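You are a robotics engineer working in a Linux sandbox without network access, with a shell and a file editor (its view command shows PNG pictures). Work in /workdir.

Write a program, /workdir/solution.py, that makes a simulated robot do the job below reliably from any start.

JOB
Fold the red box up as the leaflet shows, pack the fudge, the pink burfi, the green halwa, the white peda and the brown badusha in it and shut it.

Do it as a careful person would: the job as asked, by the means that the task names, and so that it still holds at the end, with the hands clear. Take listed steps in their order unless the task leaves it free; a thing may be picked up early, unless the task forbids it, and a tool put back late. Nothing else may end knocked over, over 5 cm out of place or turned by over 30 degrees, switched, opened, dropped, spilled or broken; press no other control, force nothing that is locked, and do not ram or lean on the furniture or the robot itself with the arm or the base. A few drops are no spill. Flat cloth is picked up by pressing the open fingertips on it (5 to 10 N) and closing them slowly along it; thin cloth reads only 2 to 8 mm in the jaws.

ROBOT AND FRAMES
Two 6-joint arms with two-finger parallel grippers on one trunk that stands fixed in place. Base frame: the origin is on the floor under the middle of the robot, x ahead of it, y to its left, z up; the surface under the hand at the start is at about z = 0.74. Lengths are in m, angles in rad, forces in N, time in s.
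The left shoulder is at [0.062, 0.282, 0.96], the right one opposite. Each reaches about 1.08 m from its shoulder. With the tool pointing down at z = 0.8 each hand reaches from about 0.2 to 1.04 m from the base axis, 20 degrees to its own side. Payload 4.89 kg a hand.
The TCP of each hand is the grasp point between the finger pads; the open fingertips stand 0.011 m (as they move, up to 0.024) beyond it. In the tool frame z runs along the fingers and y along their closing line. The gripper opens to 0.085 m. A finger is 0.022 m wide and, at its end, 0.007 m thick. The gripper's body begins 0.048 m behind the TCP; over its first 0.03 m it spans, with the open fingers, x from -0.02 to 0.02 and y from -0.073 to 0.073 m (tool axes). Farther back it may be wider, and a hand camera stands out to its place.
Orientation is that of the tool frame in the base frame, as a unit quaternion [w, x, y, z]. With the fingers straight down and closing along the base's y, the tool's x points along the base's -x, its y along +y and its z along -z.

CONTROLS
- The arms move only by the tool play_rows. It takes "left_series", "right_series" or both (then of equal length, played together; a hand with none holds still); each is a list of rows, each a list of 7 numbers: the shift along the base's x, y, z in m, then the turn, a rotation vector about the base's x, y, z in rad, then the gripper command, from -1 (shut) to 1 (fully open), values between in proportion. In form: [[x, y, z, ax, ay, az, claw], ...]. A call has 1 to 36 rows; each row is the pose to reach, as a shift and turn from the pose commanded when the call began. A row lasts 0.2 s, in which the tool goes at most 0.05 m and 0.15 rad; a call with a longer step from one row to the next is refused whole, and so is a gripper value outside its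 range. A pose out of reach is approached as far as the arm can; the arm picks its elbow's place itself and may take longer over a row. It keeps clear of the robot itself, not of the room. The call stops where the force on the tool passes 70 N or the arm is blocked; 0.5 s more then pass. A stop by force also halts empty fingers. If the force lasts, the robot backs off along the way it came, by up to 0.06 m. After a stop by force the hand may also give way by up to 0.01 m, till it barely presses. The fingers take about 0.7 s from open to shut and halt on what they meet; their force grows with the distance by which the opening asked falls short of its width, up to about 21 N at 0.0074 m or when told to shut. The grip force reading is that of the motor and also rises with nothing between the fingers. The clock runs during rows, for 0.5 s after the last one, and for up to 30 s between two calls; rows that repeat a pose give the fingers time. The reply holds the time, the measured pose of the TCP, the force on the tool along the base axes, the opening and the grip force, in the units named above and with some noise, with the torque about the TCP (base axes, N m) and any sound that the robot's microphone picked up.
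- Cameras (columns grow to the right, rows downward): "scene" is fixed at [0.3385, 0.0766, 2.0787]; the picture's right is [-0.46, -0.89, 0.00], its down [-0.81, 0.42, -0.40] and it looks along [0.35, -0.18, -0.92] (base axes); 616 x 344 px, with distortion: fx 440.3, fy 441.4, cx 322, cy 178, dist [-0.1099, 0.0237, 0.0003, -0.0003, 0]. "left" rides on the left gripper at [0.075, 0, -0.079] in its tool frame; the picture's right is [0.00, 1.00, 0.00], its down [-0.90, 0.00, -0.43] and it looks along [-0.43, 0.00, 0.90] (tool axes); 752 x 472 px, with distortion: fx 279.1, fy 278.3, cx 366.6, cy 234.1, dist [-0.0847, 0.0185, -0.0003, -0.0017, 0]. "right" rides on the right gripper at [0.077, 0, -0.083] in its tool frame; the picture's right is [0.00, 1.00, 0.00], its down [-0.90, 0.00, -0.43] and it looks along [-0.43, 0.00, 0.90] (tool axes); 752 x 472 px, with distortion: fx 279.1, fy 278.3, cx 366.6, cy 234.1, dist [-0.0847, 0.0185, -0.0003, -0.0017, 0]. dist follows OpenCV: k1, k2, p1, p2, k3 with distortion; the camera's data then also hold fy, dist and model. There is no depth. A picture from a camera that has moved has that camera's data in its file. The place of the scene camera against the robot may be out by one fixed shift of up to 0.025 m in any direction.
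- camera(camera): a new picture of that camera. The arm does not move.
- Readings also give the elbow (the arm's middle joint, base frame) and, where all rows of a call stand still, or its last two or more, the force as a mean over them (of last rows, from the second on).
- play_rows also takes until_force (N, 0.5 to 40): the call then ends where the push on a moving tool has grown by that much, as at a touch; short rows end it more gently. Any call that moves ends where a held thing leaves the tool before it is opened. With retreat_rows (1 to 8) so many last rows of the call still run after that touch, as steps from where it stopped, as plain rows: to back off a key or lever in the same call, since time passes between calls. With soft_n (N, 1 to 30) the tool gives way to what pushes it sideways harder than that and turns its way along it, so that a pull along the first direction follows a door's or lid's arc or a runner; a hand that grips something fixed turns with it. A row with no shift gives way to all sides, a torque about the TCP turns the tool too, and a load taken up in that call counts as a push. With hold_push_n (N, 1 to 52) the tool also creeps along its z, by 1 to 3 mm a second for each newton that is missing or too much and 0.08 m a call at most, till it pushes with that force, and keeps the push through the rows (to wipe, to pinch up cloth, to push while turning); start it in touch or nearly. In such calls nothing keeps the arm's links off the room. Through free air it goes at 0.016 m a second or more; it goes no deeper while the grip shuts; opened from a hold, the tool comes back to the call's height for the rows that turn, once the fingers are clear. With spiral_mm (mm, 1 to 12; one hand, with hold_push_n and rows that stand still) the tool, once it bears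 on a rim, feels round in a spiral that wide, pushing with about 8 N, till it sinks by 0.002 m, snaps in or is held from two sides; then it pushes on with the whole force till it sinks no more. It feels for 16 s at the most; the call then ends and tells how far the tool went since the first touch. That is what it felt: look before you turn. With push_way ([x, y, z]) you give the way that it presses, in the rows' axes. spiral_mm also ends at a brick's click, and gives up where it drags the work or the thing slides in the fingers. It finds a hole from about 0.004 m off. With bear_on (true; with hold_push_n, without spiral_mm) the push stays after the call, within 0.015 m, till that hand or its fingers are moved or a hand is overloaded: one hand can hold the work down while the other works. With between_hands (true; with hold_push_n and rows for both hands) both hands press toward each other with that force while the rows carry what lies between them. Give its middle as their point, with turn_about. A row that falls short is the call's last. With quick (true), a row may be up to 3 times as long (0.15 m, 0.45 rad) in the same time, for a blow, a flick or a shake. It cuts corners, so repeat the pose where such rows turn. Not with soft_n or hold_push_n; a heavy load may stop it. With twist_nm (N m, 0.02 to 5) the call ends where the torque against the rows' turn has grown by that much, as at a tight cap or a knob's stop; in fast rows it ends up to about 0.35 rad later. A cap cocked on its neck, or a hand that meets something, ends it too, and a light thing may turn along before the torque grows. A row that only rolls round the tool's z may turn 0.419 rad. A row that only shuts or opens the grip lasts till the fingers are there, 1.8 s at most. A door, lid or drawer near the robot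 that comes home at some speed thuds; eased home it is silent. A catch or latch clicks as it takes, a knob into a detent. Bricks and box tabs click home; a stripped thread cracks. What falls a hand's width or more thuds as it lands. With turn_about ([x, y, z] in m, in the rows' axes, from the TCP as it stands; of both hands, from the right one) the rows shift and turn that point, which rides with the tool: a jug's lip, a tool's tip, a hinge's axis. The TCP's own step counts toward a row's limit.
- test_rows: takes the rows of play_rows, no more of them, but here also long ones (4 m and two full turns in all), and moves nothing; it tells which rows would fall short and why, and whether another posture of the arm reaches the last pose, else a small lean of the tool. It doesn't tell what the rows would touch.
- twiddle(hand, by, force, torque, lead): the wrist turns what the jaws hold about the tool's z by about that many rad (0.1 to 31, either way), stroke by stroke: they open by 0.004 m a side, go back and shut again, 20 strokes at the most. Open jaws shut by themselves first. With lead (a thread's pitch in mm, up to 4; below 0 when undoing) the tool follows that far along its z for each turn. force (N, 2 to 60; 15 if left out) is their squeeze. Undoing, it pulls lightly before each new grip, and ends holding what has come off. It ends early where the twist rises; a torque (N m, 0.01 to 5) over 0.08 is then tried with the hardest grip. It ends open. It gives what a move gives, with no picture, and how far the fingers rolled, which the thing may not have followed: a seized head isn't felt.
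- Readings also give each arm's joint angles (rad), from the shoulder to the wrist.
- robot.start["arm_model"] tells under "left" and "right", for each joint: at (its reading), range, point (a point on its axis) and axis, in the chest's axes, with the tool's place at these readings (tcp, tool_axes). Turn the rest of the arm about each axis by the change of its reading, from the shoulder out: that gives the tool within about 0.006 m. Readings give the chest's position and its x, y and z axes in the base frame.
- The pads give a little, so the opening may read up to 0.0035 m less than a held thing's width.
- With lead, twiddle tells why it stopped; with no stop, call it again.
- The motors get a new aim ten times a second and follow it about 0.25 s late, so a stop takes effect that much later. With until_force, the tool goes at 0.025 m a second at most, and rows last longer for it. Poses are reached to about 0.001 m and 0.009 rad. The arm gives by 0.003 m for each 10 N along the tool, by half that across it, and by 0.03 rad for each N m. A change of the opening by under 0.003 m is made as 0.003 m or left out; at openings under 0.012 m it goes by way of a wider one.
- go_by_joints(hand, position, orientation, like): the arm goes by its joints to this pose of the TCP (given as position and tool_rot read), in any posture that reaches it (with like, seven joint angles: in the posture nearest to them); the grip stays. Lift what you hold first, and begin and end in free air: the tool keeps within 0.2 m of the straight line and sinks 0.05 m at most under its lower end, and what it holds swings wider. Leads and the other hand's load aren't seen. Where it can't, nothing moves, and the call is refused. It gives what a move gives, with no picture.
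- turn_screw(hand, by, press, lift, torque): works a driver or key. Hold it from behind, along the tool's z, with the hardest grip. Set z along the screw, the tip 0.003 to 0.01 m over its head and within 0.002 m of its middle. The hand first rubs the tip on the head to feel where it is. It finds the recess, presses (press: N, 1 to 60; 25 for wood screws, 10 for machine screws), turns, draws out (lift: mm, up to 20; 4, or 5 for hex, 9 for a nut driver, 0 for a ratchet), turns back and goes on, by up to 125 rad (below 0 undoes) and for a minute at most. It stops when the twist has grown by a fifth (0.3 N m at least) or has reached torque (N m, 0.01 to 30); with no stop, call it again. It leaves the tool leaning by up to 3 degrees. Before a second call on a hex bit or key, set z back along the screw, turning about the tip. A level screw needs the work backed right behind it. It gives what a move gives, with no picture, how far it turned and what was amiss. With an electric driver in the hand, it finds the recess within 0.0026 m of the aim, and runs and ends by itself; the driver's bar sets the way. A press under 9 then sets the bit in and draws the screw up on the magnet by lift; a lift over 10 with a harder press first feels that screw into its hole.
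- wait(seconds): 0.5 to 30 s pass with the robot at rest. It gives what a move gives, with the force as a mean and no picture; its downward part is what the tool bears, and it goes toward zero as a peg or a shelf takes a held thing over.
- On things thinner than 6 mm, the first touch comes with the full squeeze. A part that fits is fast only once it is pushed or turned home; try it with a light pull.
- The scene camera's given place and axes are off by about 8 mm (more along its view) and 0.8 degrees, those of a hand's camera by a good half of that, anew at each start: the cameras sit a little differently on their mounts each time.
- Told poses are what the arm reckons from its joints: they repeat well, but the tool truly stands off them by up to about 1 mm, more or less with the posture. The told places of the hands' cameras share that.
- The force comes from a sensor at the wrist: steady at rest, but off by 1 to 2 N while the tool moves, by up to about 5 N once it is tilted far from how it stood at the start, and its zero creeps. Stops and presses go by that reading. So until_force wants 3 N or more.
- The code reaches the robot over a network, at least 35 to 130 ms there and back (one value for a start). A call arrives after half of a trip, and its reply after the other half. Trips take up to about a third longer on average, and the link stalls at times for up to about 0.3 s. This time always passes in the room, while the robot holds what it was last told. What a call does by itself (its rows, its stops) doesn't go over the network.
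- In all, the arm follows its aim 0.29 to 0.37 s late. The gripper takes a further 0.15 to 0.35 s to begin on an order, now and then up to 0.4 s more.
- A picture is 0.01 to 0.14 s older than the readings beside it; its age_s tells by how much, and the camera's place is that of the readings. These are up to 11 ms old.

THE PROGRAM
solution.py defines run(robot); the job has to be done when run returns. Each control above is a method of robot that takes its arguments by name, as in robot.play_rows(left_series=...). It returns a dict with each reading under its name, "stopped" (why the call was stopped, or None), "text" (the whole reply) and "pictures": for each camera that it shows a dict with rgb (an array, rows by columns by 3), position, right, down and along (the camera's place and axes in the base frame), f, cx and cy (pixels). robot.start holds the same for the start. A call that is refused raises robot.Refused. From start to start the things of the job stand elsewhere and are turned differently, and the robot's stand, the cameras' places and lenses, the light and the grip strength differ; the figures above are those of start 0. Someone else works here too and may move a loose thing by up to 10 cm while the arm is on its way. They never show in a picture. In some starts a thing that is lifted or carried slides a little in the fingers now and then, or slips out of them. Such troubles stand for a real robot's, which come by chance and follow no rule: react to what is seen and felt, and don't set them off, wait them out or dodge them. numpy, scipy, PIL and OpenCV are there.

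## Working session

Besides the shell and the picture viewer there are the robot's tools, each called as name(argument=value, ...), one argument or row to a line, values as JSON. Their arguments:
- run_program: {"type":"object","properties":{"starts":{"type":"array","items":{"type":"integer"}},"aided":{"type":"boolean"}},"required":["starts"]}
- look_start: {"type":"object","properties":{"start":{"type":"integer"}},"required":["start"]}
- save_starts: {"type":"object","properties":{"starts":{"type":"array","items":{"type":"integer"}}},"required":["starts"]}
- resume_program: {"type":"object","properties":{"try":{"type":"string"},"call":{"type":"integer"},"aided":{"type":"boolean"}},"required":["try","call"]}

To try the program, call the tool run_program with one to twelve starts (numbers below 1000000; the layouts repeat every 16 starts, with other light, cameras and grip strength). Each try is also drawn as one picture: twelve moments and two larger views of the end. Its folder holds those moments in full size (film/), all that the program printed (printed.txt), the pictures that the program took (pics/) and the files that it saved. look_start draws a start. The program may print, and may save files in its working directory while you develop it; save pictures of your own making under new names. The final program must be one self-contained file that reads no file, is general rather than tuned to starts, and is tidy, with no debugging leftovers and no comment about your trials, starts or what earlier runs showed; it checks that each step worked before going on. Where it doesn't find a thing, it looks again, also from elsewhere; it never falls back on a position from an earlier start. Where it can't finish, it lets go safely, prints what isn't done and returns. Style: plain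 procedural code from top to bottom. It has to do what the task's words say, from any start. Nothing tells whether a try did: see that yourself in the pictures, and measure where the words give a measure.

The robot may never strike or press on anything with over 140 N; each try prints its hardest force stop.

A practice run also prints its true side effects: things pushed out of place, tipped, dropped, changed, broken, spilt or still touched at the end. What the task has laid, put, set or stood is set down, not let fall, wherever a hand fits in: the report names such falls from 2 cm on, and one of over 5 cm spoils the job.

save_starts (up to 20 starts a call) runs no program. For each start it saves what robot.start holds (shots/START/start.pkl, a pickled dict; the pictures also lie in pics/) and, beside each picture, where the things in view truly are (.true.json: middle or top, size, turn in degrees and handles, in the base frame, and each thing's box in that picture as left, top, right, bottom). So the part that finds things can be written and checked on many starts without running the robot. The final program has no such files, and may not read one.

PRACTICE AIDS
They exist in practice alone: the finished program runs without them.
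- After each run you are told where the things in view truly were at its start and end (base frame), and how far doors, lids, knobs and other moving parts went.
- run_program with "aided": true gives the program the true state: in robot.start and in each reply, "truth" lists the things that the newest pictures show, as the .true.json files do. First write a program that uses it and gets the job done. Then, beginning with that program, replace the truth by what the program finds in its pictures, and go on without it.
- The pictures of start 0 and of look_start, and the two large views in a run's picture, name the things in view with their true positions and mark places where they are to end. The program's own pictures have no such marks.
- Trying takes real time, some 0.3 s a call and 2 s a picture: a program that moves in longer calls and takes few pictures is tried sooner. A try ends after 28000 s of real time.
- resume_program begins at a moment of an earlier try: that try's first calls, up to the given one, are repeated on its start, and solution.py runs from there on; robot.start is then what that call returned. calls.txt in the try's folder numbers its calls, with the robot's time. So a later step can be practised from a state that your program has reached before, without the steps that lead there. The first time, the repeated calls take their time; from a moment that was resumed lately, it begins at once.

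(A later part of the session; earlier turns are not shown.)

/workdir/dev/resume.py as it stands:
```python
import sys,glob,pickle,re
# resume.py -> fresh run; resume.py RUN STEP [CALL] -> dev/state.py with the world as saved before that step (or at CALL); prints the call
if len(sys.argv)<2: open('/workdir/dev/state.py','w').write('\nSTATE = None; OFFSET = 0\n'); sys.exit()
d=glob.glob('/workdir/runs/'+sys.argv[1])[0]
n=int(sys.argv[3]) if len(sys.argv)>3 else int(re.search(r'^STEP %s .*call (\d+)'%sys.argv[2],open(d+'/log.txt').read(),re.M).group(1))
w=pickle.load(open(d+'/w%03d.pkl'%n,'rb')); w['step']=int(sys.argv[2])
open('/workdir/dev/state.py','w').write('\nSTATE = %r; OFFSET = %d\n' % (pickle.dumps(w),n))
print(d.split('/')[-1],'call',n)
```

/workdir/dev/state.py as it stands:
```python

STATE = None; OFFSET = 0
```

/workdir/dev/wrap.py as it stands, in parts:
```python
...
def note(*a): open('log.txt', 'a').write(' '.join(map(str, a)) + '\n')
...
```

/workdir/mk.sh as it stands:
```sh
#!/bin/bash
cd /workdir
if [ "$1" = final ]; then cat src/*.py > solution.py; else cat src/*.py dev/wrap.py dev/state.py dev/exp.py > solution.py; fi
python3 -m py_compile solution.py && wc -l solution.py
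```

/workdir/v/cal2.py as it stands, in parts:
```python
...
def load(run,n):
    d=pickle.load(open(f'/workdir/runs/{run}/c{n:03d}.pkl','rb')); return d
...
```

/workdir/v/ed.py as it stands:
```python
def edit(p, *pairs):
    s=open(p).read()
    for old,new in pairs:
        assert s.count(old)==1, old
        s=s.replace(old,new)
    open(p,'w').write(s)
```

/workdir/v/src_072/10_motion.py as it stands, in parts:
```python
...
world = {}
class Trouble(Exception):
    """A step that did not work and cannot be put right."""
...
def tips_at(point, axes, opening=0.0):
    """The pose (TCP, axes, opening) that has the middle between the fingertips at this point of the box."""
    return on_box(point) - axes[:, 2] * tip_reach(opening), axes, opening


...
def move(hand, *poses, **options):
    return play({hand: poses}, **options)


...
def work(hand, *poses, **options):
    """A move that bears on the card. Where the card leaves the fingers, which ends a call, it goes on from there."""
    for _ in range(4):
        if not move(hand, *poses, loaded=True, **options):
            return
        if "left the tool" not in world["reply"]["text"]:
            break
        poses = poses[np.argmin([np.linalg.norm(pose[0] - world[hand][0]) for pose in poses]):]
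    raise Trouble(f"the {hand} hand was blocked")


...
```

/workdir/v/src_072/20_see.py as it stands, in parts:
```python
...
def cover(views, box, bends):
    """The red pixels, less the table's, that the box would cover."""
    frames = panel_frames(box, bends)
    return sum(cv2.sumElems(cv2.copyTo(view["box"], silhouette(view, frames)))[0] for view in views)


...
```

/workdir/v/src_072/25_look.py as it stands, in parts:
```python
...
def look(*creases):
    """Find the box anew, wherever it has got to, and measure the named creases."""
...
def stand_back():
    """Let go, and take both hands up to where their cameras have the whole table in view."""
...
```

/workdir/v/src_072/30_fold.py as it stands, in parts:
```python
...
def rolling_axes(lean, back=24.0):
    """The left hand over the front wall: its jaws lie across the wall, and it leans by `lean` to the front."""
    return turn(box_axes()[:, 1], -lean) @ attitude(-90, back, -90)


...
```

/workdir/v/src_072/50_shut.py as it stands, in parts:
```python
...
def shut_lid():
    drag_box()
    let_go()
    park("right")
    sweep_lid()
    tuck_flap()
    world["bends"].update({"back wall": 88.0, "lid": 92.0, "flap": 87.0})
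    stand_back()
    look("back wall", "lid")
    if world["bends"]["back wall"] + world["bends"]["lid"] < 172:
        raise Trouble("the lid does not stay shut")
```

View /tmp/p.png

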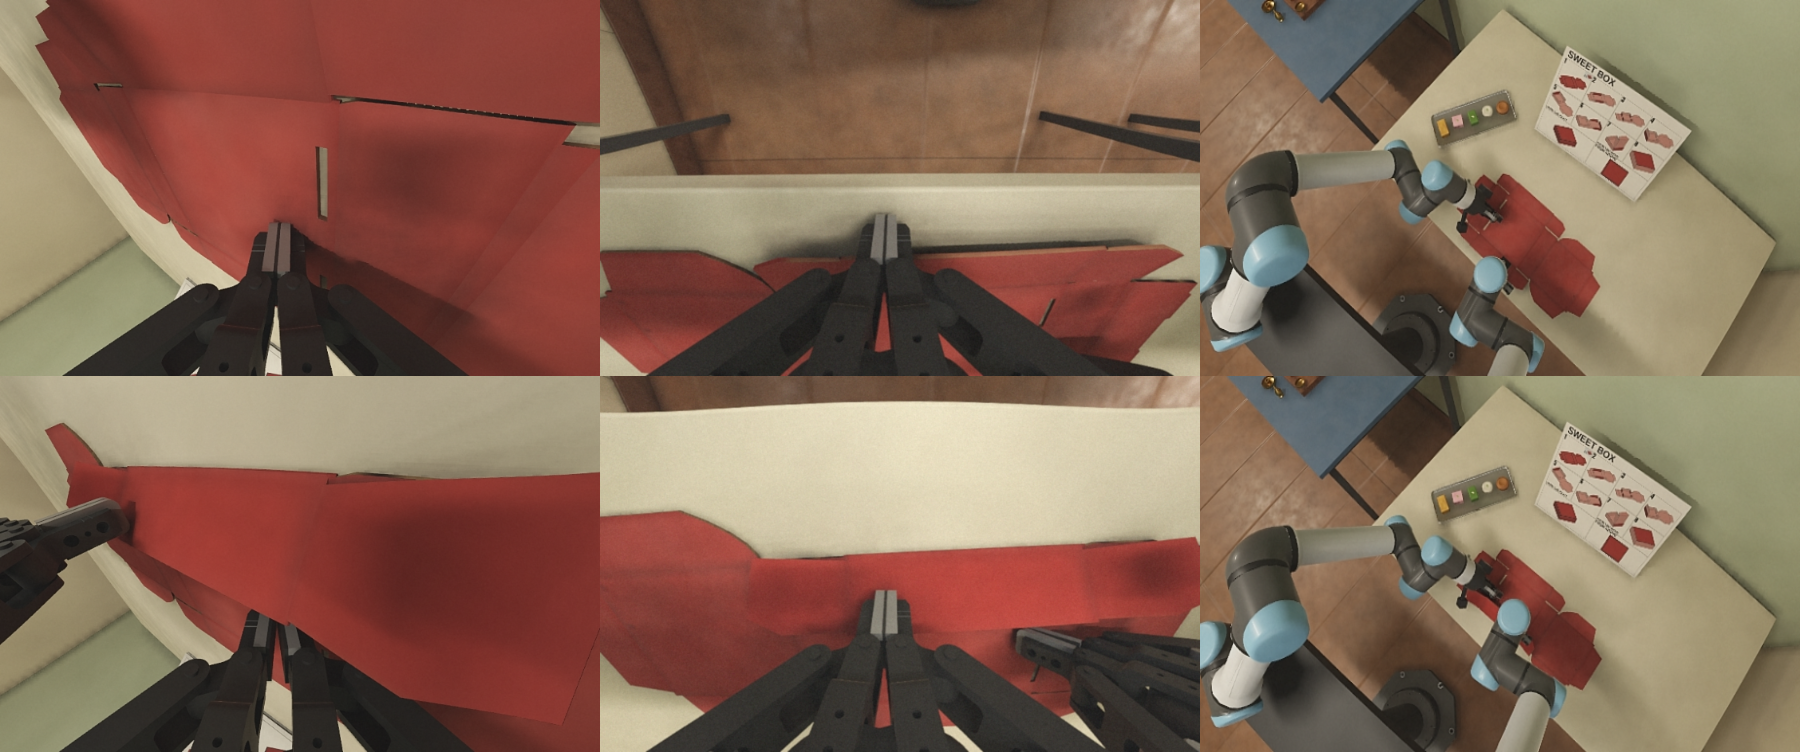

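```bash
cd /workdir && grep -h -E "bear_down<(hold|seat)" runs/0[4-6]*_start*/log.txt | grep " w[0-9]" | cut -c1-140 | head -20; python3 - <<'EOF'
import glob,pickle,re
for r in sorted(glob.glob('/workdir/runs/05[456]_start*')+glob.glob('/workdir/runs/068*')):
    out=[]
    for l in open(r+'/log.txt'):
        if 'bear_down<hold' in l:
            n=int(l.split()[0])+1
            try: d=pickle.load(open(r+'/c%03d.pkl'%n,'rb'))['reply']
            except Exception: continue
            h='left' if ' l(' in l else 'right'
            out.append('%s%.1f/%.0f/%.0f'%(h[0],d[h+'_grip_width']*1000,d[h+'_finger_force'],d[h+'_ft_force'][2]))
    print(r[-11:],*out)
EOF
grep -l "passed its limit" runs/0[4-7]*/log.txt; grep -h "passed its limit" runs/0[4-7]*/log.txt | cut -c1-220
```

```text
054_start19 l0.0/26/45 l0.0/26/44 l0.0/26/34 l0.0/27/35 r0.0/23/39 l0.0/23/44
054_start21 l0.0/20/45 l0.0/20/35 l0.0/20/34 r0.0/29/40 l0.0/29/44
054_start22 l0.0/31/46 l0.0/31/44 l0.0/32/34 l0.0/31/34 r0.0/29/41 l0.0/29/44
054_start23 l0.0/27/45 l0.0/26/44 l0.0/27/34 l0.0/26/34 r0.0/23/40 l0.0/23/45
054_start24 l0.0/20/45 l0.0/20/34 l0.0/21/35 r0.0/30/38 l0.0/30/44
054_start25 l0.0/33/45 l0.0/33/44 l0.0/33/35 l0.0/33/36 r0.0/31/40 l0.0/31/44
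055_start26 l0.0/24/46 l0.0/24/46 l0.0/24/35 l0.0/24/34 r0.0/19/39 l0.0/20/45
055_start27 l0.0/18/44 l0.0/18/45 l0.0/17/36 l0.0/17/34 r0.0/12/40 l0.0/12/45
055_start28 l0.0/27/45 l0.0/27/45 l0.0/27/44 l0.0/28/34 l0.0/28/35 r0.0/24/40 l0.0/24/45
055_start29 l0.0/36/45 l0.0/36/34 l0.0/36/35 r0.0/35/40 l0.0/35/44
055_start30 l0.0/25/45 l0.0/25/44 l0.0/26/36 l0.0/25/35 r0.0/22/41 l0.0/22/44
055_start31 l0.0/27/46 l0.0/27/45 l0.0/26/35 l0.0/26/34 r0.0/24/40 l0.0/24/45
056_start32 l0.0/31/44 l0.0/30/35 l0.0/31/35 r0.0/34/40 l0.0/34/44
056_start33 l0.0/24/46 l0.0/23/45 l0.0/24/35 l0.0/24/35 r0.0/22/40 l0.0/21/45
056_start34 l0.0/25/45 l0.0/26/45 l0.0/26/35 l0.0/25/35 r0.0/22/40 l0.0/22/44
056_start36 l0.0/29/45 l0.0/28/46 l0.0/28/36 l0.0/29/33 r0.0/25/40 l0.0/25/44
056_start44 l0.0/35/45 l0.0/35/45 l0.0/35/44 l0.0/35/44 l0.0/36/44 l0.0/35/34 l0.0/35/35 r0.0/34/38 l0.0/34/45
056_start47 l0.0/21/45 l0.0/21/46 l0.0/21/35 l0.0/20/36 r0.0/16/40 l0.0/16/44
068_start48 l0.0/24/45 l0.0/24/35 l0.0/24/35 r0.0/20/40 l0.0/20/45
068_start49 l0.0/18/44 l0.0/19/45 l0.0/19/34 l0.0/19/35 r0.0/13/40 l0.0/12/45
runs/060_start19/log.txt
runs/060_start21/log.txt
runs/060_start25/log.txt
440 t620 travel<travel r(-75.2 48.2 108.7) F(3.9 3.0 2.7) box=(2 4 2 y1 t0) WT=-1 IW=9 FW=86 RFE=88 LFE=88 RS=77 LS=77 stops so far: 1, the hardest at 81 N STOP 8 (right hand): the force on the tool passed its limit at 8
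  !! TROUBLE the right hand did not get to its place (stopped in row 8 (right hand): the force on the tool passed its limit at 81 N (the readings are from after the stop); the commanded pose is now the measured one)
242 t392 set_jaws<roll_front l(-81.8 0.0 47.6) F(-2.7 -1.1 7.9) w3.6 g34.7 box=(1 -0 1 y-0 t0) WT=2 IW=-4 FW=90 RBE=81 LS=91 stops so far: 1, the hardest at 71 N STOP 1 (left hand): the force on the tool passed its limit
222 t347 roll_front<persist l(-66.4 1.2 67.0) F(0.4 -1.1 8.7) w6.3 g0.1 box=(2 0 1 y1 t0) IW=71 WT=13 FW=89 RFE=104 LS=89 stops so far: 1, the hardest at 72 N STOP 21 (left hand): the force on the tool passed its limit a
1038 t1416 travel<travel l(-89.4 1.6 58.2) F(1.0 4.8 5.8) box=(-27 -32 2 y-1 t0) WT=95 FW=90 IW=86 stops so far: 2, the hardest at 75 N STOP 5 (left hand): the force on the tool passed its limit at 75 N (the readings are
  !! TROUBLE the left hand did not get to its place (stopped in row 5 (left hand): the force on the tool passed its limit at 75 N (the readings are from after the stop); the commanded pose is now the measured one)
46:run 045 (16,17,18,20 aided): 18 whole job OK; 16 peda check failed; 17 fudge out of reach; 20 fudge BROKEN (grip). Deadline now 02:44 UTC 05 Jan
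```

```bash
cd /workdir && cat > /tmp/e.py <<'EOF'
exec(open('/workdir/v/ed.py').read())
edit('/workdir/src/50_shut.py',
('''    stand_back()
    look("back wall", "lid")
    if world["bends"]["back wall"] + world["bends"]["lid"] < 172:
        raise Trouble("the lid does not stay shut")
''','''    move("left", tips_at([-50, 30, 150], rolling_axes(0)))
    look("back wall", "lid")
    if world["bends"]["back wall"] + world["bends"]["lid"] < 172:
        raise Trouble("the lid does not stay shut")
    stand_back()
'''))
edit('/workdir/src/10_motion.py',('raise Trouble(f"the {hand} hand was blocked")','raise Trouble(f"the {hand} hand\'s move was stopped")'))
EOF
python3 /tmp/e.py
cat > dev/exp.py <<'EOF'

LAST = 99
def patch():
    global tuck_flap
    _t = tuck_flap
    def tuck_flap():
        _t()
        for lid in (92.0, 75.0, 60.0):
            world["bends"].update({"back wall": 88.0, "lid": lid, "flap": 87.0})
            move("left", tips_at([-50, 30, 150], rolling_axes(0)))
            v = look("back wall", "lid")
        note('cover', [(a, int(cover(v, world['box'], {**world['bends'], 'lid': a}))) for a in (70, 76, 82, 86, 90, 94, 100, 110)])
EOF
python3 dev/resume.py 068_start49 23 && ./mk.sh
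```

```text
068_start49 call 604
1617 solution.py
```

resume_program(
  try="068_start49",
  call=604,
  aided=true,
)

```text
start 49: the program ran to its end; ended at 991 s after 39 calls; force stops 0; side effects: none; picture: runs/075_start49/film.png
truly, at the start (base frame, m): red box middle [0.839, -0.295, 0.741], turned -170.0 degrees; fudge middle [1.007, -0.049, 0.755], turned 81.0 degrees; red box inside top [0.839, -0.297, 0.743], turned -170.0 degrees; pink burfi middle [0.951, -0.044, 0.754], turned 74.0 degrees; green halwa middle [0.898, -0.027, 0.754], turned 80.0 degrees; white peda middle [0.842, -0.021, 0.753], turned 78.0 degrees; brown badusha middle [0.788, -0.004, 0.754], turned 78.0 degrees; red box right front ear middle [0.72, -0.206, 0.741], turned to -0.0 degrees (shut 90.0, open 0.0); red box right side middle [0.738, -0.312, 0.741], turned to -0.0 degrees (shut 90.0, open 0.0); red box right back ear middle [0.756, -0.418, 0.741], turned to 0.0 degrees (shut 90.0, open 0.0); red box front wall middle [0.821, -0.189, 0.741], turned to -0.0 degrees (shut 90.0, open 0.0); red box wall top middle [0.816, -0.161, 0.741], turned to -0.0 degrees (shut 90.0, open 0.0); red box inner wall middle [0.811, -0.133, 0.741], turned to 0.0 degrees (shut 90.0, open 0.0)
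truly, at the end (base frame, m): red box middle [0.749, -0.168, 0.741], turned 167.0 degrees; red box inside top [0.749, -0.169, 0.743], turned 167.0 degrees; red box lid middle [0.748, -0.175, 0.79], turned to 94.3 degrees (shut 90.0, open 0.0); red box back wall middle [0.73, -0.248, 0.767], turned to 87.6 degrees (shut 90.0, open 0.0); red box left lid wing middle [0.819, -0.189, 0.77], turned to 89.2 degrees (shut 90.0, open 0.0); red box left side middle [0.824, -0.185, 0.767], turned to 89.7 degrees (shut 90.0, open 0.0); red box right lid wing middle [0.678, -0.155, 0.77], turned to 89.3 degrees (shut 90.0, open 0.0); red box wall top middle [0.767, -0.091, 0.792], turned to 92.5 degrees (shut 90.0, open 0.0); red box right side middle [0.675, -0.15, 0.767], turned to 90.2 degrees (shut 90.0, open 0.0); red box lid flap middle [0.765, -0.099, 0.766], turned to 85.4 degrees (shut 90.0, open 0.0); red box inner wall middle [0.766, -0.095, 0.767], turned to 86.7 degrees (shut 90.0, open 0.0); red box front wall middle [0.768, -0.088, 0.767], turned to 89.5 degrees (shut 90.0, open 0.0); steel sweet tray middle [0.896, -0.029, 0.745], turned 78.0 degrees
truly, parts that move: red box right front ear turns from 90 (shut) to 0 (open) degrees: -0 at the start, -28.5 to 154.2 on the way, 89.6 at the end; red box right side turns from 90 (shut) to 0 (open) degrees: -0 at the start, -0 to 148 on the way, 90.2 at the end; red box right back ear turns from 90 (shut) to 0 (open) degrees: 0 at the start, -28.5 to 172 on the way, 89.5 at the end; red box front wall turns from 90 (shut) to 0 (open) degrees: -0 at the start, -0.1 to 90.7 on the way, 89.5 at the end; red box wall top turns from 90 (shut) to 0 (open) degrees: -0 at the start, -0.1 to 93.7 on the way, 92.5 at the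 end; red box inner wall turns from 90 (shut) to 0 (open) degrees: 0 at the start, 0 to 134.7 on the way, 86.7 at the end; red box back wall turns from 90 (shut) to 0 (open) degrees: -0 at the start, -1 to 90.5 on the way, 87.6 at the end; red box left side turns from 90 (shut) to 0 (open) degrees: -0 at the start, -0 to 145.6 on the way, 89.7 at the end
```

```bash
cd /workdir && grep -E "LOOK|cover|!!" runs/075_start49/log.txt | cut -c1-200; printf '\nLAST = 99\ndef patch(): pass\n' > dev/exp.py; python3 dev/resume.py; ./mk.sh final
```

```text
  LOOK n692 s0.037 err(-0.3 -0.6 y-0.3) WT 84/92 IW 96/87 FLAP 53/44 
  LOOK n240 s0.013 err(0.4 -0.8 y-0.4) WT 84/92 IW 96/87 LID 59/59 
  LOOK n402 s0.019 err(1.2 -0.9 y0.3) WT 84/92 IW 96/87 BW 87/88 LID 95/94 
  LOOK n391 s0.018 err(1.2 -0.8 y0.4) WT 84/92 IW 96/87 BW 102/88 LID 78/94 
  LOOK n358 s0.019 err(1.1 0.0 y0.5) WT 84/92 IW 96/87 BW 107/88 LID 77/94 
cover [(70, 54103), (76, 55463), (82, 55569), (86, 55569), (90, 55569), (94, 55548), (100, 55532), (110, 55432)]
  LOOK n436 s0.019 err(1.3 -1.0 y0.3) WT 84/92 IW 96/87 BW 87/88 LID 95/94 
1491 solution.py
```

```bash
cd /workdir && awk 'length>120' solution.py; grep -nE "open\(|pickle|truth|debug" solution.py; md5sum solution.py; cp -r src v/src_076; cp solution.py v/solution_076.py; python3 - <<'EOF'
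import ast,re
s=open('/workdir/solution.py').read(); t=ast.parse(s)
names=[n.name for n in t.body if isinstance(n,ast.FunctionDef)]+[x.id for n in t.body if isinstance(n,ast.Assign) for x in n.targets]
print('unused:',[n for n in names if len(re.findall(r'\b'+n+r'\b',s))<2], 'dups:',{n for n in names if names.count(n)>1})
EOF
```

```text
cc23317c8606cfd29fd381b876af235d  solution.py
unused: ['run'] dups: set()
```

run_program(
  starts=[68,69,70,71,72,73,74,75,76,77,78,81],
)

```text
start 68: the program ran to its end; ended at 895 s after 538 calls; force stops 0; side effects: none; picture: runs/076_start68/film.png
truly, at the start (base frame, m): red box middle [0.741, -0.166, 0.741], turned 162.0 degrees; fudge middle [0.838, 0.23, 0.755], turned -127.0 degrees; red box inside top [0.741, -0.168, 0.743], turned 162.0 degrees; pink burfi middle [0.885, 0.198, 0.754], turned -134.0 degrees; green halwa middle [0.924, 0.158, 0.754], turned -128.0 degrees; white peda middle [0.97, 0.126, 0.753], turned -130.0 degrees; brown badusha middle [1.009, 0.085, 0.754], turned -130.0 degrees; red box right back ear middle [0.612, -0.237, 0.741], turned to 0.0 degrees (shut 90.0, open 0.0); red box right side middle [0.644, -0.135, 0.741], turned to -0.0 degrees (shut 90.0, open 0.0); red box right lid wing middle [0.59, -0.341, 0.741], turned to 0.0 degrees (shut 90.0, open 0.0); red box right front ear middle [0.676, -0.033, 0.741], turned to -0.0 degrees (shut 90.0, open 0.0); red box back wall middle [0.709, -0.268, 0.741], turned to -0.0 degrees (shut 90.0, open 0.0); red box inner wall middle [0.791, -0.009, 0.741], turned to 0.0 degrees (shut 90.0, open 0.0); red box lid middle [0.678, -0.366, 0.741], turned to 0.0 degrees (shut 90.0, open 0.0); steel sweet tray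 middle [0.926, 0.159, 0.745], turned -130.0 degrees; red box wall top middle [0.782, -0.036, 0.741], turned to -0.0 degrees (shut 90.0, open 0.0)
truly, at the end (base frame, m): red box inside top [0.732, -0.046, 0.743], turned 177.0 degrees; red box wall top middle [0.736, 0.034, 0.792], turned to 92.4 degrees (shut 90.0, open 0.0); red box back wall middle [0.728, -0.127, 0.767], turned to 87.6 degrees (shut 90.0, open 0.0); red box front wall middle [0.736, 0.037, 0.767], turned to 89.4 degrees (shut 90.0, open 0.0); red box inner wall middle [0.736, 0.03, 0.767], turned to 86.8 degrees (shut 90.0, open 0.0); red box lid flap middle [0.736, 0.026, 0.766], turned to 85.2 degrees (shut 90.0, open 0.0); red box right front ear middle [0.689, 0.036, 0.767], turned to 89.6 degrees (shut 90.0, open 0.0); red box lid middle [0.732, -0.051, 0.79], turned to 94.5 degrees (shut 90.0, open 0.0); steel sweet tray middle [0.926, 0.159, 0.745], turned -130.0 degrees; red box left lid wing middle [0.804, -0.053, 0.77], turned to 89.8 degrees (shut 90.0, open 0.0); red box left side middle [0.809, -0.048, 0.767], turned to 89.7 degrees (shut 90.0, open 0.0); red box right lid wing middle [0.66, -0.045, 0.77], turned to 89.1 degrees (shut 90.0, open 0.0); red box right side middle [0.656, -0.041, 0.767], turned to 89.7 degrees (shut 90.0, open 0.0)
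truly, parts that move: red box right back ear turns from 90 (shut) to 0 (open) degrees: 0 at the start, -27.2 to 172 on the way, 89.5 at the end; red box right side turns from 90 (shut) to 0 (open) degrees: -0 at the start, -0 to 147.3 on the way, 89.7 at the end; red box right lid wing turns from 90 (shut) to 0 (open) degrees: 0 at the start, 0 to 172 on the way, 89.1 at the end; red box right front ear turns from 90 (shut) to 0 (open) degrees: -0 at the start, -27.3 to 153.9 on the way, 89.6 at the end; red box back wall turns from 90 (shut) to 0 (open) degrees: -0 at the start, -1.5 to 90.5 on the way, 87.6 at the end; red box inner wall turns from 90 (shut) to 0 (open) degrees: 0 at the start, 0 to 135.3 on the way, 86.8 at the end; red box lid turns from 90 (shut) to 0 (open) degrees: 0 at the start, -2 to 94.5 on the way, 94.5 at the end; red box wall top turns from 90 (shut) to 0 (open) degrees: -0 at the start, -0.1 to 93.5 on the way, 92.4 at the end
The box is folded, packed and shut.

start 69: the program ran to its end; ended at 819 s after 512 calls; force stops 0; side effects: none; picture: runs/076_start69/film.png
truly, at the start (base frame, m): red box middle [0.708, -0.151, 0.741], turned 166.0 degrees; fudge middle [0.99, 0.059, 0.755], turned 69.0 degrees; red box inside top [0.708, -0.152, 0.743], turned 166.0 degrees; pink burfi middle [0.936, 0.077, 0.754], turned 62.0 degrees; green halwa middle [0.887, 0.105, 0.754], turned 68.0 degrees; white peda middle [0.834, 0.122, 0.753], turned 66.0 degrees; brown badusha middle [0.785, 0.15, 0.754], turned 66.0 degrees; red box back wall middle [0.683, -0.255, 0.741], turned to -0.0 degrees (shut 90.0, open 0.0); red box right back ear middle [0.584, -0.23, 0.741], turned to 0.0 degrees (shut 90.0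, open 0.0); red box right side middle [0.609, -0.126, 0.741], turned to -0.0 degrees (shut 90.0, open 0.0); red box lid middle [0.658, -0.354, 0.741], turned to 0.0 degrees (shut 90.0, open 0.0); red box right lid wing middle [0.568, -0.335, 0.741], turned to 0.0 degrees (shut 90.0, open 0.0); red box left back ear middle [0.782, -0.279, 0.741], turned to 0.0 degrees (shut 90.0, open 0.0); red box left side middle [0.807, -0.175, 0.741], turned to -0.0 degrees (shut 90.0, open 0.0); red box left lid wing middle [0.747, -0.379, 0.741], turned to 0.0 degrees (shut 90.0, open 0.0); red box front wall middle [0.734, -0.046, 0.741], turned to -0.0 degrees (shut 90.0, open 0.0)
truly, at the end (base frame, m): red box middle [0.73, -0.061, 0.741], turned 179.0 degrees; red box inside top [0.73, -0.063, 0.743], turned 179.0 degrees; red box wall top middle [0.731, 0.017, 0.792], turned to 92.5 degrees (shut 90.0, open 0.0); red box back wall middle [0.729, -0.144, 0.767], turned to 87.6 degrees (shut 90.0, open 0.0); red box lid middle [0.73, -0.068, 0.79], turned to 94.3 degrees (shut 90.0, open 0.0); red box front wall middle [0.731, 0.021, 0.767], turned to 89.4 degrees (shut 90.0, open 0.0); red box inner wall middle [0.731, 0.014, 0.767], turned to 86.7 degrees (shut 90.0, open 0.0); steel sweet tray middle [0.885, 0.103, 0.745], turned 66.0 degrees; red box lid flap middle [0.731, 0.009, 0.766], turned to 85.4 degrees (shut 90.0, open 0.0); red box right front ear middle [0.684, 0.018, 0.767], turned to 89.6 degrees (shut 90.0, open 0.0); red box left lid wing middle [0.803, -0.066, 0.77], turned to 89.0 degrees (shut 90.0, open 0.0); leaflet middle [1.034, -0.284, 0.873], turned -95.0 degrees; red box right lid wing middle [0.658, -0.065, 0.77], turned to 89.1 degrees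 (shut 90.0, open 0.0); red box left side middle [0.807, -0.062, 0.767], turned to 89.7 degrees (shut 90.0, open 0.0); red box right side middle [0.654, -0.06, 0.767], turned to 89.8 degrees (shut 90.0, open 0.0)
truly, parts that move: red box back wall turns from 90 (shut) to 0 (open) degrees: -0 at the start, -0.5 to 90.5 on the way, 87.6 at the end; red box right back ear turns from 90 (shut) to 0 (open) degrees: 0 at the start, -27.1 to 172 on the way, 89.5 at the end; red box right side turns from 90 (shut) to 0 (open) degrees: -0 at the start, -0 to 147.3 on the way, 89.8 at the end; red box lid turns from 90 (shut) to 0 (open) degrees: 0 at the start, -0.7 to 94.3 on the way, 94.3 at the end; red box right lid wing turns from 90 (shut) to 0 (open) degrees: 0 at the start, 0 to 172 on the way, 89.1 at the end; red box left back ear turns from 90 (shut) to 0 (open) degrees: 0 at the start, -21.1 to 172 on the way, 91 at the end; red box left side turns from 90 (shut) to 0 (open) degrees: -0 at the start, -0 to 145.1 on the way, 89.7 at the end; red box left lid wing turns from 90 (shut) to 0 (open) degrees: 0 at the start, 0 to 172 on the way, 89 at the end
The box is folded, packed and shut.

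start 70: the program ran to its end; ended at 849 s after 508 calls; force stops 0; side effects: none; picture: runs/076_start70/film.png
truly, at the start (base frame, m): red box middle [0.841, -0.171, 0.741], turned 146.0 degrees; fudge middle [0.851, 0.185, 0.755], turned -42.0 degrees; red box inside top [0.84, -0.172, 0.743], turned 146.0 degrees; pink burfi middle [0.886, 0.229, 0.754], turned -49.0 degrees; green halwa middle [0.93, 0.264, 0.754], turned -43.0 degrees; white peda middle [0.965, 0.308, 0.753], turned -45.0 degrees; brown badusha middle [1.009, 0.343, 0.754], turned -45.0 degrees; red box right back ear middle [0.697, -0.203, 0.741], turned to 0.0 degrees (shut 90.0, open 0.0); red box right side middle [0.756, -0.114, 0.741], turned to -0.0 degrees (shut 90.0, open 0.0); red box right lid wing middle [0.647, -0.296, 0.741], turned to 0.0 degrees (shut 90.0, open 0.0); red box right front ear middle [0.816, -0.024, 0.741], turned to -0.0 degrees (shut 90.0, open 0.0); steel sweet tray middle [0.928, 0.267, 0.745], turned -45.0 degrees; red box back wall middle [0.782, -0.26, 0.741], turned to -0.0 degrees (shut 90.0, open 0.0); red box lid middle [0.725, -0.345, 0.741], turned to 0.0 degrees (shut 90.0, open 0.0); red box front wall middle [0.901, -0.081, 0.741], turned to -0.0 degrees (shut 90.0, open 0.0); red box lid flap middle [0.671, -0.425, 0.741], turned to 0.0 degrees (shut 90.0, open 0.0)
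truly, at the end (base frame, m): red box inside top [0.712, -0.05, 0.743], turned 177.0 degrees; red box wall top middle [0.716, 0.03, 0.792], turned to 92.9 degrees (shut 90.0, open 0.0); red box back wall middle [0.708, -0.131, 0.767], turned to 87.6 degrees (shut 90.0, open 0.0); red box front wall middle [0.716, 0.033, 0.767], turned to 89.5 degrees (shut 90.0, open 0.0); red box inner wall middle [0.716, 0.026, 0.767], turned to 86.3 degrees (shut 90.0, open 0.0); red box lid flap middle [0.716, 0.022, 0.766], turned to 85.3 degrees (shut 90.0, open 0.0); red box lid middle [0.712, -0.055, 0.79], turned to 94.5 degrees (shut 90.0, open 0.0); steel sweet tray middle [0.928, 0.267, 0.745], turned -45.0 degrees; red box left lid wing middle [0.784, -0.057, 0.77], turned to 89.1 degrees (shut 90.0, open 0.0); red box left side middle [0.788, -0.052, 0.767], turned to 89.9 degrees (shut 90.0, open 0.0); red box right lid wing middle [0.64, -0.049, 0.77], turned to 89.2 degrees (shut 90.0, open 0.0); red box right side middle [0.636, -0.044, 0.767], turned to 90.5 degrees (shut 90.0, open 0.0)
truly, parts that move: red box right back ear turns from 90 (shut) to 0 (open) degrees: 0 at the start, -28 to 172 on the way, 89.5 at the end; red box right side turns from 90 (shut) to 0 (open) degrees: -0 at the start, -0 to 147.7 on the way, 90.5 at the end; red box right lid wing turns from 90 (shut) to 0 (open) degrees: 0 at the start, 0 to 172 on the way, 89.2 at the end; red box right front ear turns from 90 (shut) to 0 (open) degrees: -0 at the start, -28.1 to 154.6 on the way, 89.6 at the end; red box back wall turns from 90 (shut) to 0 (open) degrees: -0 at the start, -1 to 90.5 on the way, 87.6 at the end; red box lid turns from 90 (shut) to 0 (open) degrees: 0 at the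 start, -2.8 to 94.5 on the way, 94.5 at the end; red box front wall turns from 90 (shut) to 0 (open) degrees: -0 at the start, -0.2 to 90.7 on the way, 89.5 at the end; red box lid flap turns from 90 (shut) to 0 (open) degrees: 0 at the start, 0 to 105.3 on the way, 85.3 at the end
The box is folded, packed and shut.

start 71: the program ran to its end; ended at 915 s after 542 calls; force stops 0; side effects: none; picture: runs/076_start71/film.png
truly, at the start (base frame, m): red box middle [0.783, -0.029, 0.741], turned 170.0 degrees; fudge middle [0.848, 0.254, 0.755], turned -67.0 degrees; red box inside top [0.783, -0.03, 0.743], turned 170.0 degrees; pink burfi middle [0.898, 0.279, 0.754], turned -74.0 degrees; green halwa middle [0.953, 0.293, 0.754], turned -68.0 degrees; white peda middle [1.004, 0.318, 0.753], turned -70.0 degrees; brown badusha middle [1.058, 0.331, 0.754], turned -70.0 degrees; red box right back ear middle [0.664, -0.117, 0.741], turned to 0.0 degrees (shut 90.0, open 0.0); red box right side middle [0.682, -0.011, 0.741], turned to -0.0 degrees (shut 90.0, open 0.0); red box right lid wing middle [0.657, -0.223, 0.741], turned to 0.0 degrees (shut 90.0, open 0.0); red box right front ear middle [0.7, 0.095, 0.741], turned to -0.0 degrees (shut 90.0, open 0.0); red box back wall middle [0.765, -0.134, 0.741], turned to -0.0 degrees (shut 90.0, open 0.0); red box lid middle [0.748, -0.235, 0.741], turned to 0.0 degrees (shut 90.0, open 0.0); red box front wall middle [0.801, 0.077, 0.741], turned to -0.0 degrees (shut 90.0, open 0.0); red box wall top middle [0.806, 0.106, 0.741], turned to -0.0 degrees (shut 90.0, open 0.0); red box lid flap middle [0.731, -0.331, 0.741], turned to 0.0 degrees (shut 90.0, open 0.0)
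truly, at the end (base frame, m): red box inside top [0.808, -0.048, 0.743], turned 179.0 degrees; red box wall top middle [0.809, 0.032, 0.792], turned to 91.6 degrees (shut 90.0, open 0.0); red box front wall middle [0.809, 0.035, 0.767], turned to 89.5 degrees (shut 90.0, open 0.0); red box inner wall middle [0.809, 0.028, 0.767], turned to 87.6 degrees (shut 90.0, open 0.0); red box lid flap middle [0.809, 0.024, 0.767], turned to 85.5 degrees (shut 90.0, open 0.0); red box back wall middle [0.807, -0.129, 0.767], turned to 87.6 degrees (shut 90.0, open 0.0); red box lid middle [0.808, -0.053, 0.79], turned to 94.2 degrees (shut 90.0, open 0.0); red box right lid wing middle [0.736, -0.05, 0.77], turned to 89.6 degrees (shut 90.0, open 0.0); red box right side middle [0.732, -0.045, 0.767], turned to 90.0 degrees (shut 90.0, open 0.0); red box left lid wing middle [0.88, -0.052, 0.77], turned to 89.5 degrees (shut 90.0, open 0.0); red box left side middle [0.885, -0.047, 0.767], turned to 89.6 degrees (shut 90.0, open 0.0); steel sweet tray middle [0.953, 0.296, 0.745], turned -70.0 degrees
truly, parts that move: red box right back ear turns from 90 (shut) to 0 (open) degrees: 0 at the start, -26.8 to 172 on the way, 89.5 at the end; red box right side turns from 90 (shut) to 0 (open) degrees: -0 at the start, -0 to 147.2 on the way, 90 at the end; red box right lid wing turns from 90 (shut) to 0 (open) degrees: 0 at the start, 0 to 172 on the way, 89.6 at the end; red box right front ear turns from 90 (shut) to 0 (open) degrees: -0 at the start, -26.9 to 154.1 on the way, 89.6 at the end; red box back wall turns from 90 (shut) to 0 (open) degrees: -0 at the start, -0.9 to 90.5 on the way, 87.6 at the end; red box lid turns from 90 (shut) to 0 (open) degrees: 0 at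 the start, -0.6 to 94.2 on the way, 94.2 at the end; red box front wall turns from 90 (shut) to 0 (open) degrees: -0 at the start, -0.1 to 90.7 on the way, 89.5 at the end; red box wall top turns from 90 (shut) to 0 (open) degrees: -0 at the start, -0.1 to 92.6 on the way, 91.6 at the end
The box is folded, packed and shut.

start 72: the program ran to its end; ended at 862 s after 551 calls; force stops 0; side effects: none; picture: runs/076_start72/film.png
truly, at the start (base frame, m): red box middle [0.656, -0.122, 0.741], turned 161.0 degrees; fudge middle [0.68, 0.396, 0.755], turned -152.0 degrees; red box inside top [0.656, -0.123, 0.743], turned 161.0 degrees; pink burfi middle [0.709, 0.347, 0.754], turned -159.0 degrees; green halwa middle [0.727, 0.294, 0.754], turned -153.0 degrees; white peda middle [0.755, 0.245, 0.753], turned -155.0 degrees; brown badusha middle [0.773, 0.192, 0.754], turned -155.0 degrees; red box right side middle [0.56, -0.088, 0.741], turned to -0.0 degrees (shut 90.0, open 0.0); red box right back ear middle [0.525, -0.189, 0.741], turned to 0.0 degrees (shut 90.0, open 0.0); red box back wall middle [0.621, -0.223, 0.741], turned to -0.0 degrees (shut 90.0, open 0.0); red box right front ear middle [0.596, 0.013, 0.741], turned to -0.0 degrees (shut 90.0, open 0.0); red box front wall middle [0.692, -0.021, 0.741], turned to -0.0 degrees (shut 90.0, open 0.0); red box right lid wing middle [0.499, -0.292, 0.741], turned to 0.0 degrees (shut 90.0, open 0.0); red box wall top middle [0.702, 0.007, 0.741], turned to -0.0 degrees (shut 90.0, open 0.0); red box lid middle [0.587, -0.319, 0.741], turned to 0.0 degrees (shut 90.0, open 0.0); red box left side middle [0.753, -0.156, 0.741], turned to -0.0 degrees (shut 90.0, open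 0.0)
truly, at the end (base frame, m): red box inside top [0.646, -0.048, 0.743], turned -178.0 degrees; red box wall top middle [0.643, 0.032, 0.792], turned to 92.5 degrees (shut 90.0, open 0.0); red box back wall middle [0.649, -0.129, 0.767], turned to 87.6 degrees (shut 90.0, open 0.0); steel sweet tray middle [0.73, 0.294, 0.745], turned -155.0 degrees; red box lid middle [0.646, -0.053, 0.789], turned to 94.7 degrees (shut 90.0, open 0.0); red box front wall middle [0.643, 0.035, 0.767], turned to 89.4 degrees (shut 90.0, open 0.0); red box inner wall middle [0.643, 0.028, 0.767], turned to 86.7 degrees (shut 90.0, open 0.0); red box lid flap middle [0.643, 0.024, 0.765], turned to 85.0 degrees (shut 90.0, open 0.0); red box left lid wing middle [0.719, -0.048, 0.769], turned to 88.5 degrees (shut 90.0, open 0.0); red box left side middle [0.722, -0.043, 0.767], turned to 89.7 degrees (shut 90.0, open 0.0); red box right lid wing middle [0.574, -0.054, 0.769], turned to 88.8 degrees (shut 90.0, open 0.0); red box right side middle [0.569, -0.049, 0.767], turned to 89.7 degrees (shut 90.0, open 0.0)
truly, parts that move: red box right side turns from 90 (shut) to 0 (open) degrees: -0 at the start, -0 to 147.6 on the way, 89.7 at the end; red box right back ear turns from 90 (shut) to 0 (open) degrees: 0 at the start, -28 to 172 on the way, 89.5 at the end; red box back wall turns from 90 (shut) to 0 (open) degrees: -0 at the start, -1.1 to 90.5 on the way, 87.6 at the end; red box right front ear turns from 90 (shut) to 0 (open) degrees: -0 at the start, -28 to 153.6 on the way, 89.6 at the end; red box front wall turns from 90 (shut) to 0 (open) degrees: -0 at the start, -0.1 to 90.7 on the way, 89.4 at the end; red box right lid wing turns from 90 (shut) to 0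 (open) degrees: 0 at the start, 0 to 172 on the way, 88.8 at the end; red box wall top turns from 90 (shut) to 0 (open) degrees: -0 at the start, -0.1 to 93.9 on the way, 92.5 at the end; red box lid turns from 90 (shut) to 0 (open) degrees: 0 at the start, -2.1 to 94.7 on the way, 94.7 at the end
The box is folded, packed and shut.

start 73: the program ran to its end; ended at 822 s after 513 calls; force stops 0; side effects: none; picture: runs/076_start73/film.png
truly, at the start (base frame, m): red box middle [0.671, -0.302, 0.741], turned 148.0 degrees; fudge middle [0.781, 0.204, 0.755], turned -123.0 degrees; red box inside top [0.671, -0.303, 0.743], turned 148.0 degrees; pink burfi middle [0.83, 0.176, 0.754], turned -130.0 degrees; green halwa middle [0.872, 0.138, 0.754], turned -124.0 degrees; white peda middle [0.921, 0.111, 0.753], turned -126.0 degrees; brown badusha middle [0.963, 0.073, 0.754], turned -126.0 degrees; red box left side middle [0.758, -0.357, 0.741], turned to -0.0 degrees (shut 90.0, open 0.0); red box left back ear middle [0.7, -0.447, 0.741], turned to 0.0 degrees (shut 90.0, open 0.0); red box back wall middle [0.614, -0.392, 0.741], turned to -0.0 degrees (shut 90.0, open 0.0); red box left front ear middle [0.815, -0.266, 0.741], turned to -0.0 degrees (shut 90.0, open 0.0); red box front wall middle [0.729, -0.211, 0.741], turned to -0.0 degrees (shut 90.0, open 0.0); red box right side middle [0.585, -0.247, 0.741], turned to -0.0 degrees (shut 90.0, open 0.0); red box right back ear middle [0.528, -0.337, 0.741], turned to 0.0 degrees (shut 90.0, open 0.0); red box wall top middle [0.745, -0.187, 0.741], turned to -0.0 degrees (shut 90.0, open 0.0); red box left lid wing middle [0.635, -0.53, 0.741], turned to 0.0 degrees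 (shut 90.0, open 0.0)
truly, at the end (base frame, m): red box inside top [0.681, -0.049, 0.743], turned 175.0 degrees; red box wall top middle [0.688, 0.031, 0.792], turned to 92.5 degrees (shut 90.0, open 0.0); steel sweet tray middle [0.875, 0.14, 0.745], turned -126.0 degrees; red box back wall middle [0.674, -0.129, 0.767], turned to 87.6 degrees (shut 90.0, open 0.0); red box front wall middle [0.688, 0.035, 0.767], turned to 89.4 degrees (shut 90.0, open 0.0); red box inner wall middle [0.688, 0.027, 0.767], turned to 86.7 degrees (shut 90.0, open 0.0); red box lid middle [0.681, -0.054, 0.789], turned to 94.6 degrees (shut 90.0, open 0.0); red box lid flap middle [0.687, 0.023, 0.766], turned to 85.1 degrees (shut 90.0, open 0.0); red box left lid wing middle [0.753, -0.058, 0.77], turned to 89.2 degrees (shut 90.0, open 0.0); red box left side middle [0.758, -0.053, 0.767], turned to 89.8 degrees (shut 90.0, open 0.0); red box right lid wing middle [0.609, -0.045, 0.77], turned to 89.2 degrees (shut 90.0, open 0.0); leaflet middle [1.068, -0.271, 0.873], turned -90.0 degrees; red box right side middle [0.605, -0.041, 0.767], turned to 89.7 degrees (shut 90.0, open 0.0)
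truly, parts that move: red box left side turns from 90 (shut) to 0 (open) degrees: -0 at the start, -0 to 145.4 on the way, 89.8 at the end; red box left back ear turns from 90 (shut) to 0 (open) degrees: 0 at the start, -21.8 to 172 on the way, 90.9 at the end; red box back wall turns from 90 (shut) to 0 (open) degrees: -0 at the start, -1.3 to 90.5 on the way, 87.6 at the end; red box left front ear turns from 90 (shut) to 0 (open) degrees: -0 at the start, -21.9 to 153.4 on the way, 89.6 at the end; red box front wall turns from 90 (shut) to 0 (open) degrees: -0 at the start, -0.2 to 90.7 on the way, 89.4 at the end; red box right side turns from 90 (shut) to 0 (open) degrees: -0 at the start, -0 to 147.6 on the way, 89.7 at the end; red box right back ear turns from 90 (shut) to 0 (open) degrees: 0 at the start, -28 to 172 on the way, 89.5 at the end; red box wall top turns from 90 (shut) to 0 (open) degrees: -0 at the start, -0.1 to 93.8 on the way, 92.5 at the end
The box is folded, packed and shut.

start 74: the program ran to its end; ended at 881 s after 559 calls; force stops 0; side effects: none; picture: runs/076_start74/film.png
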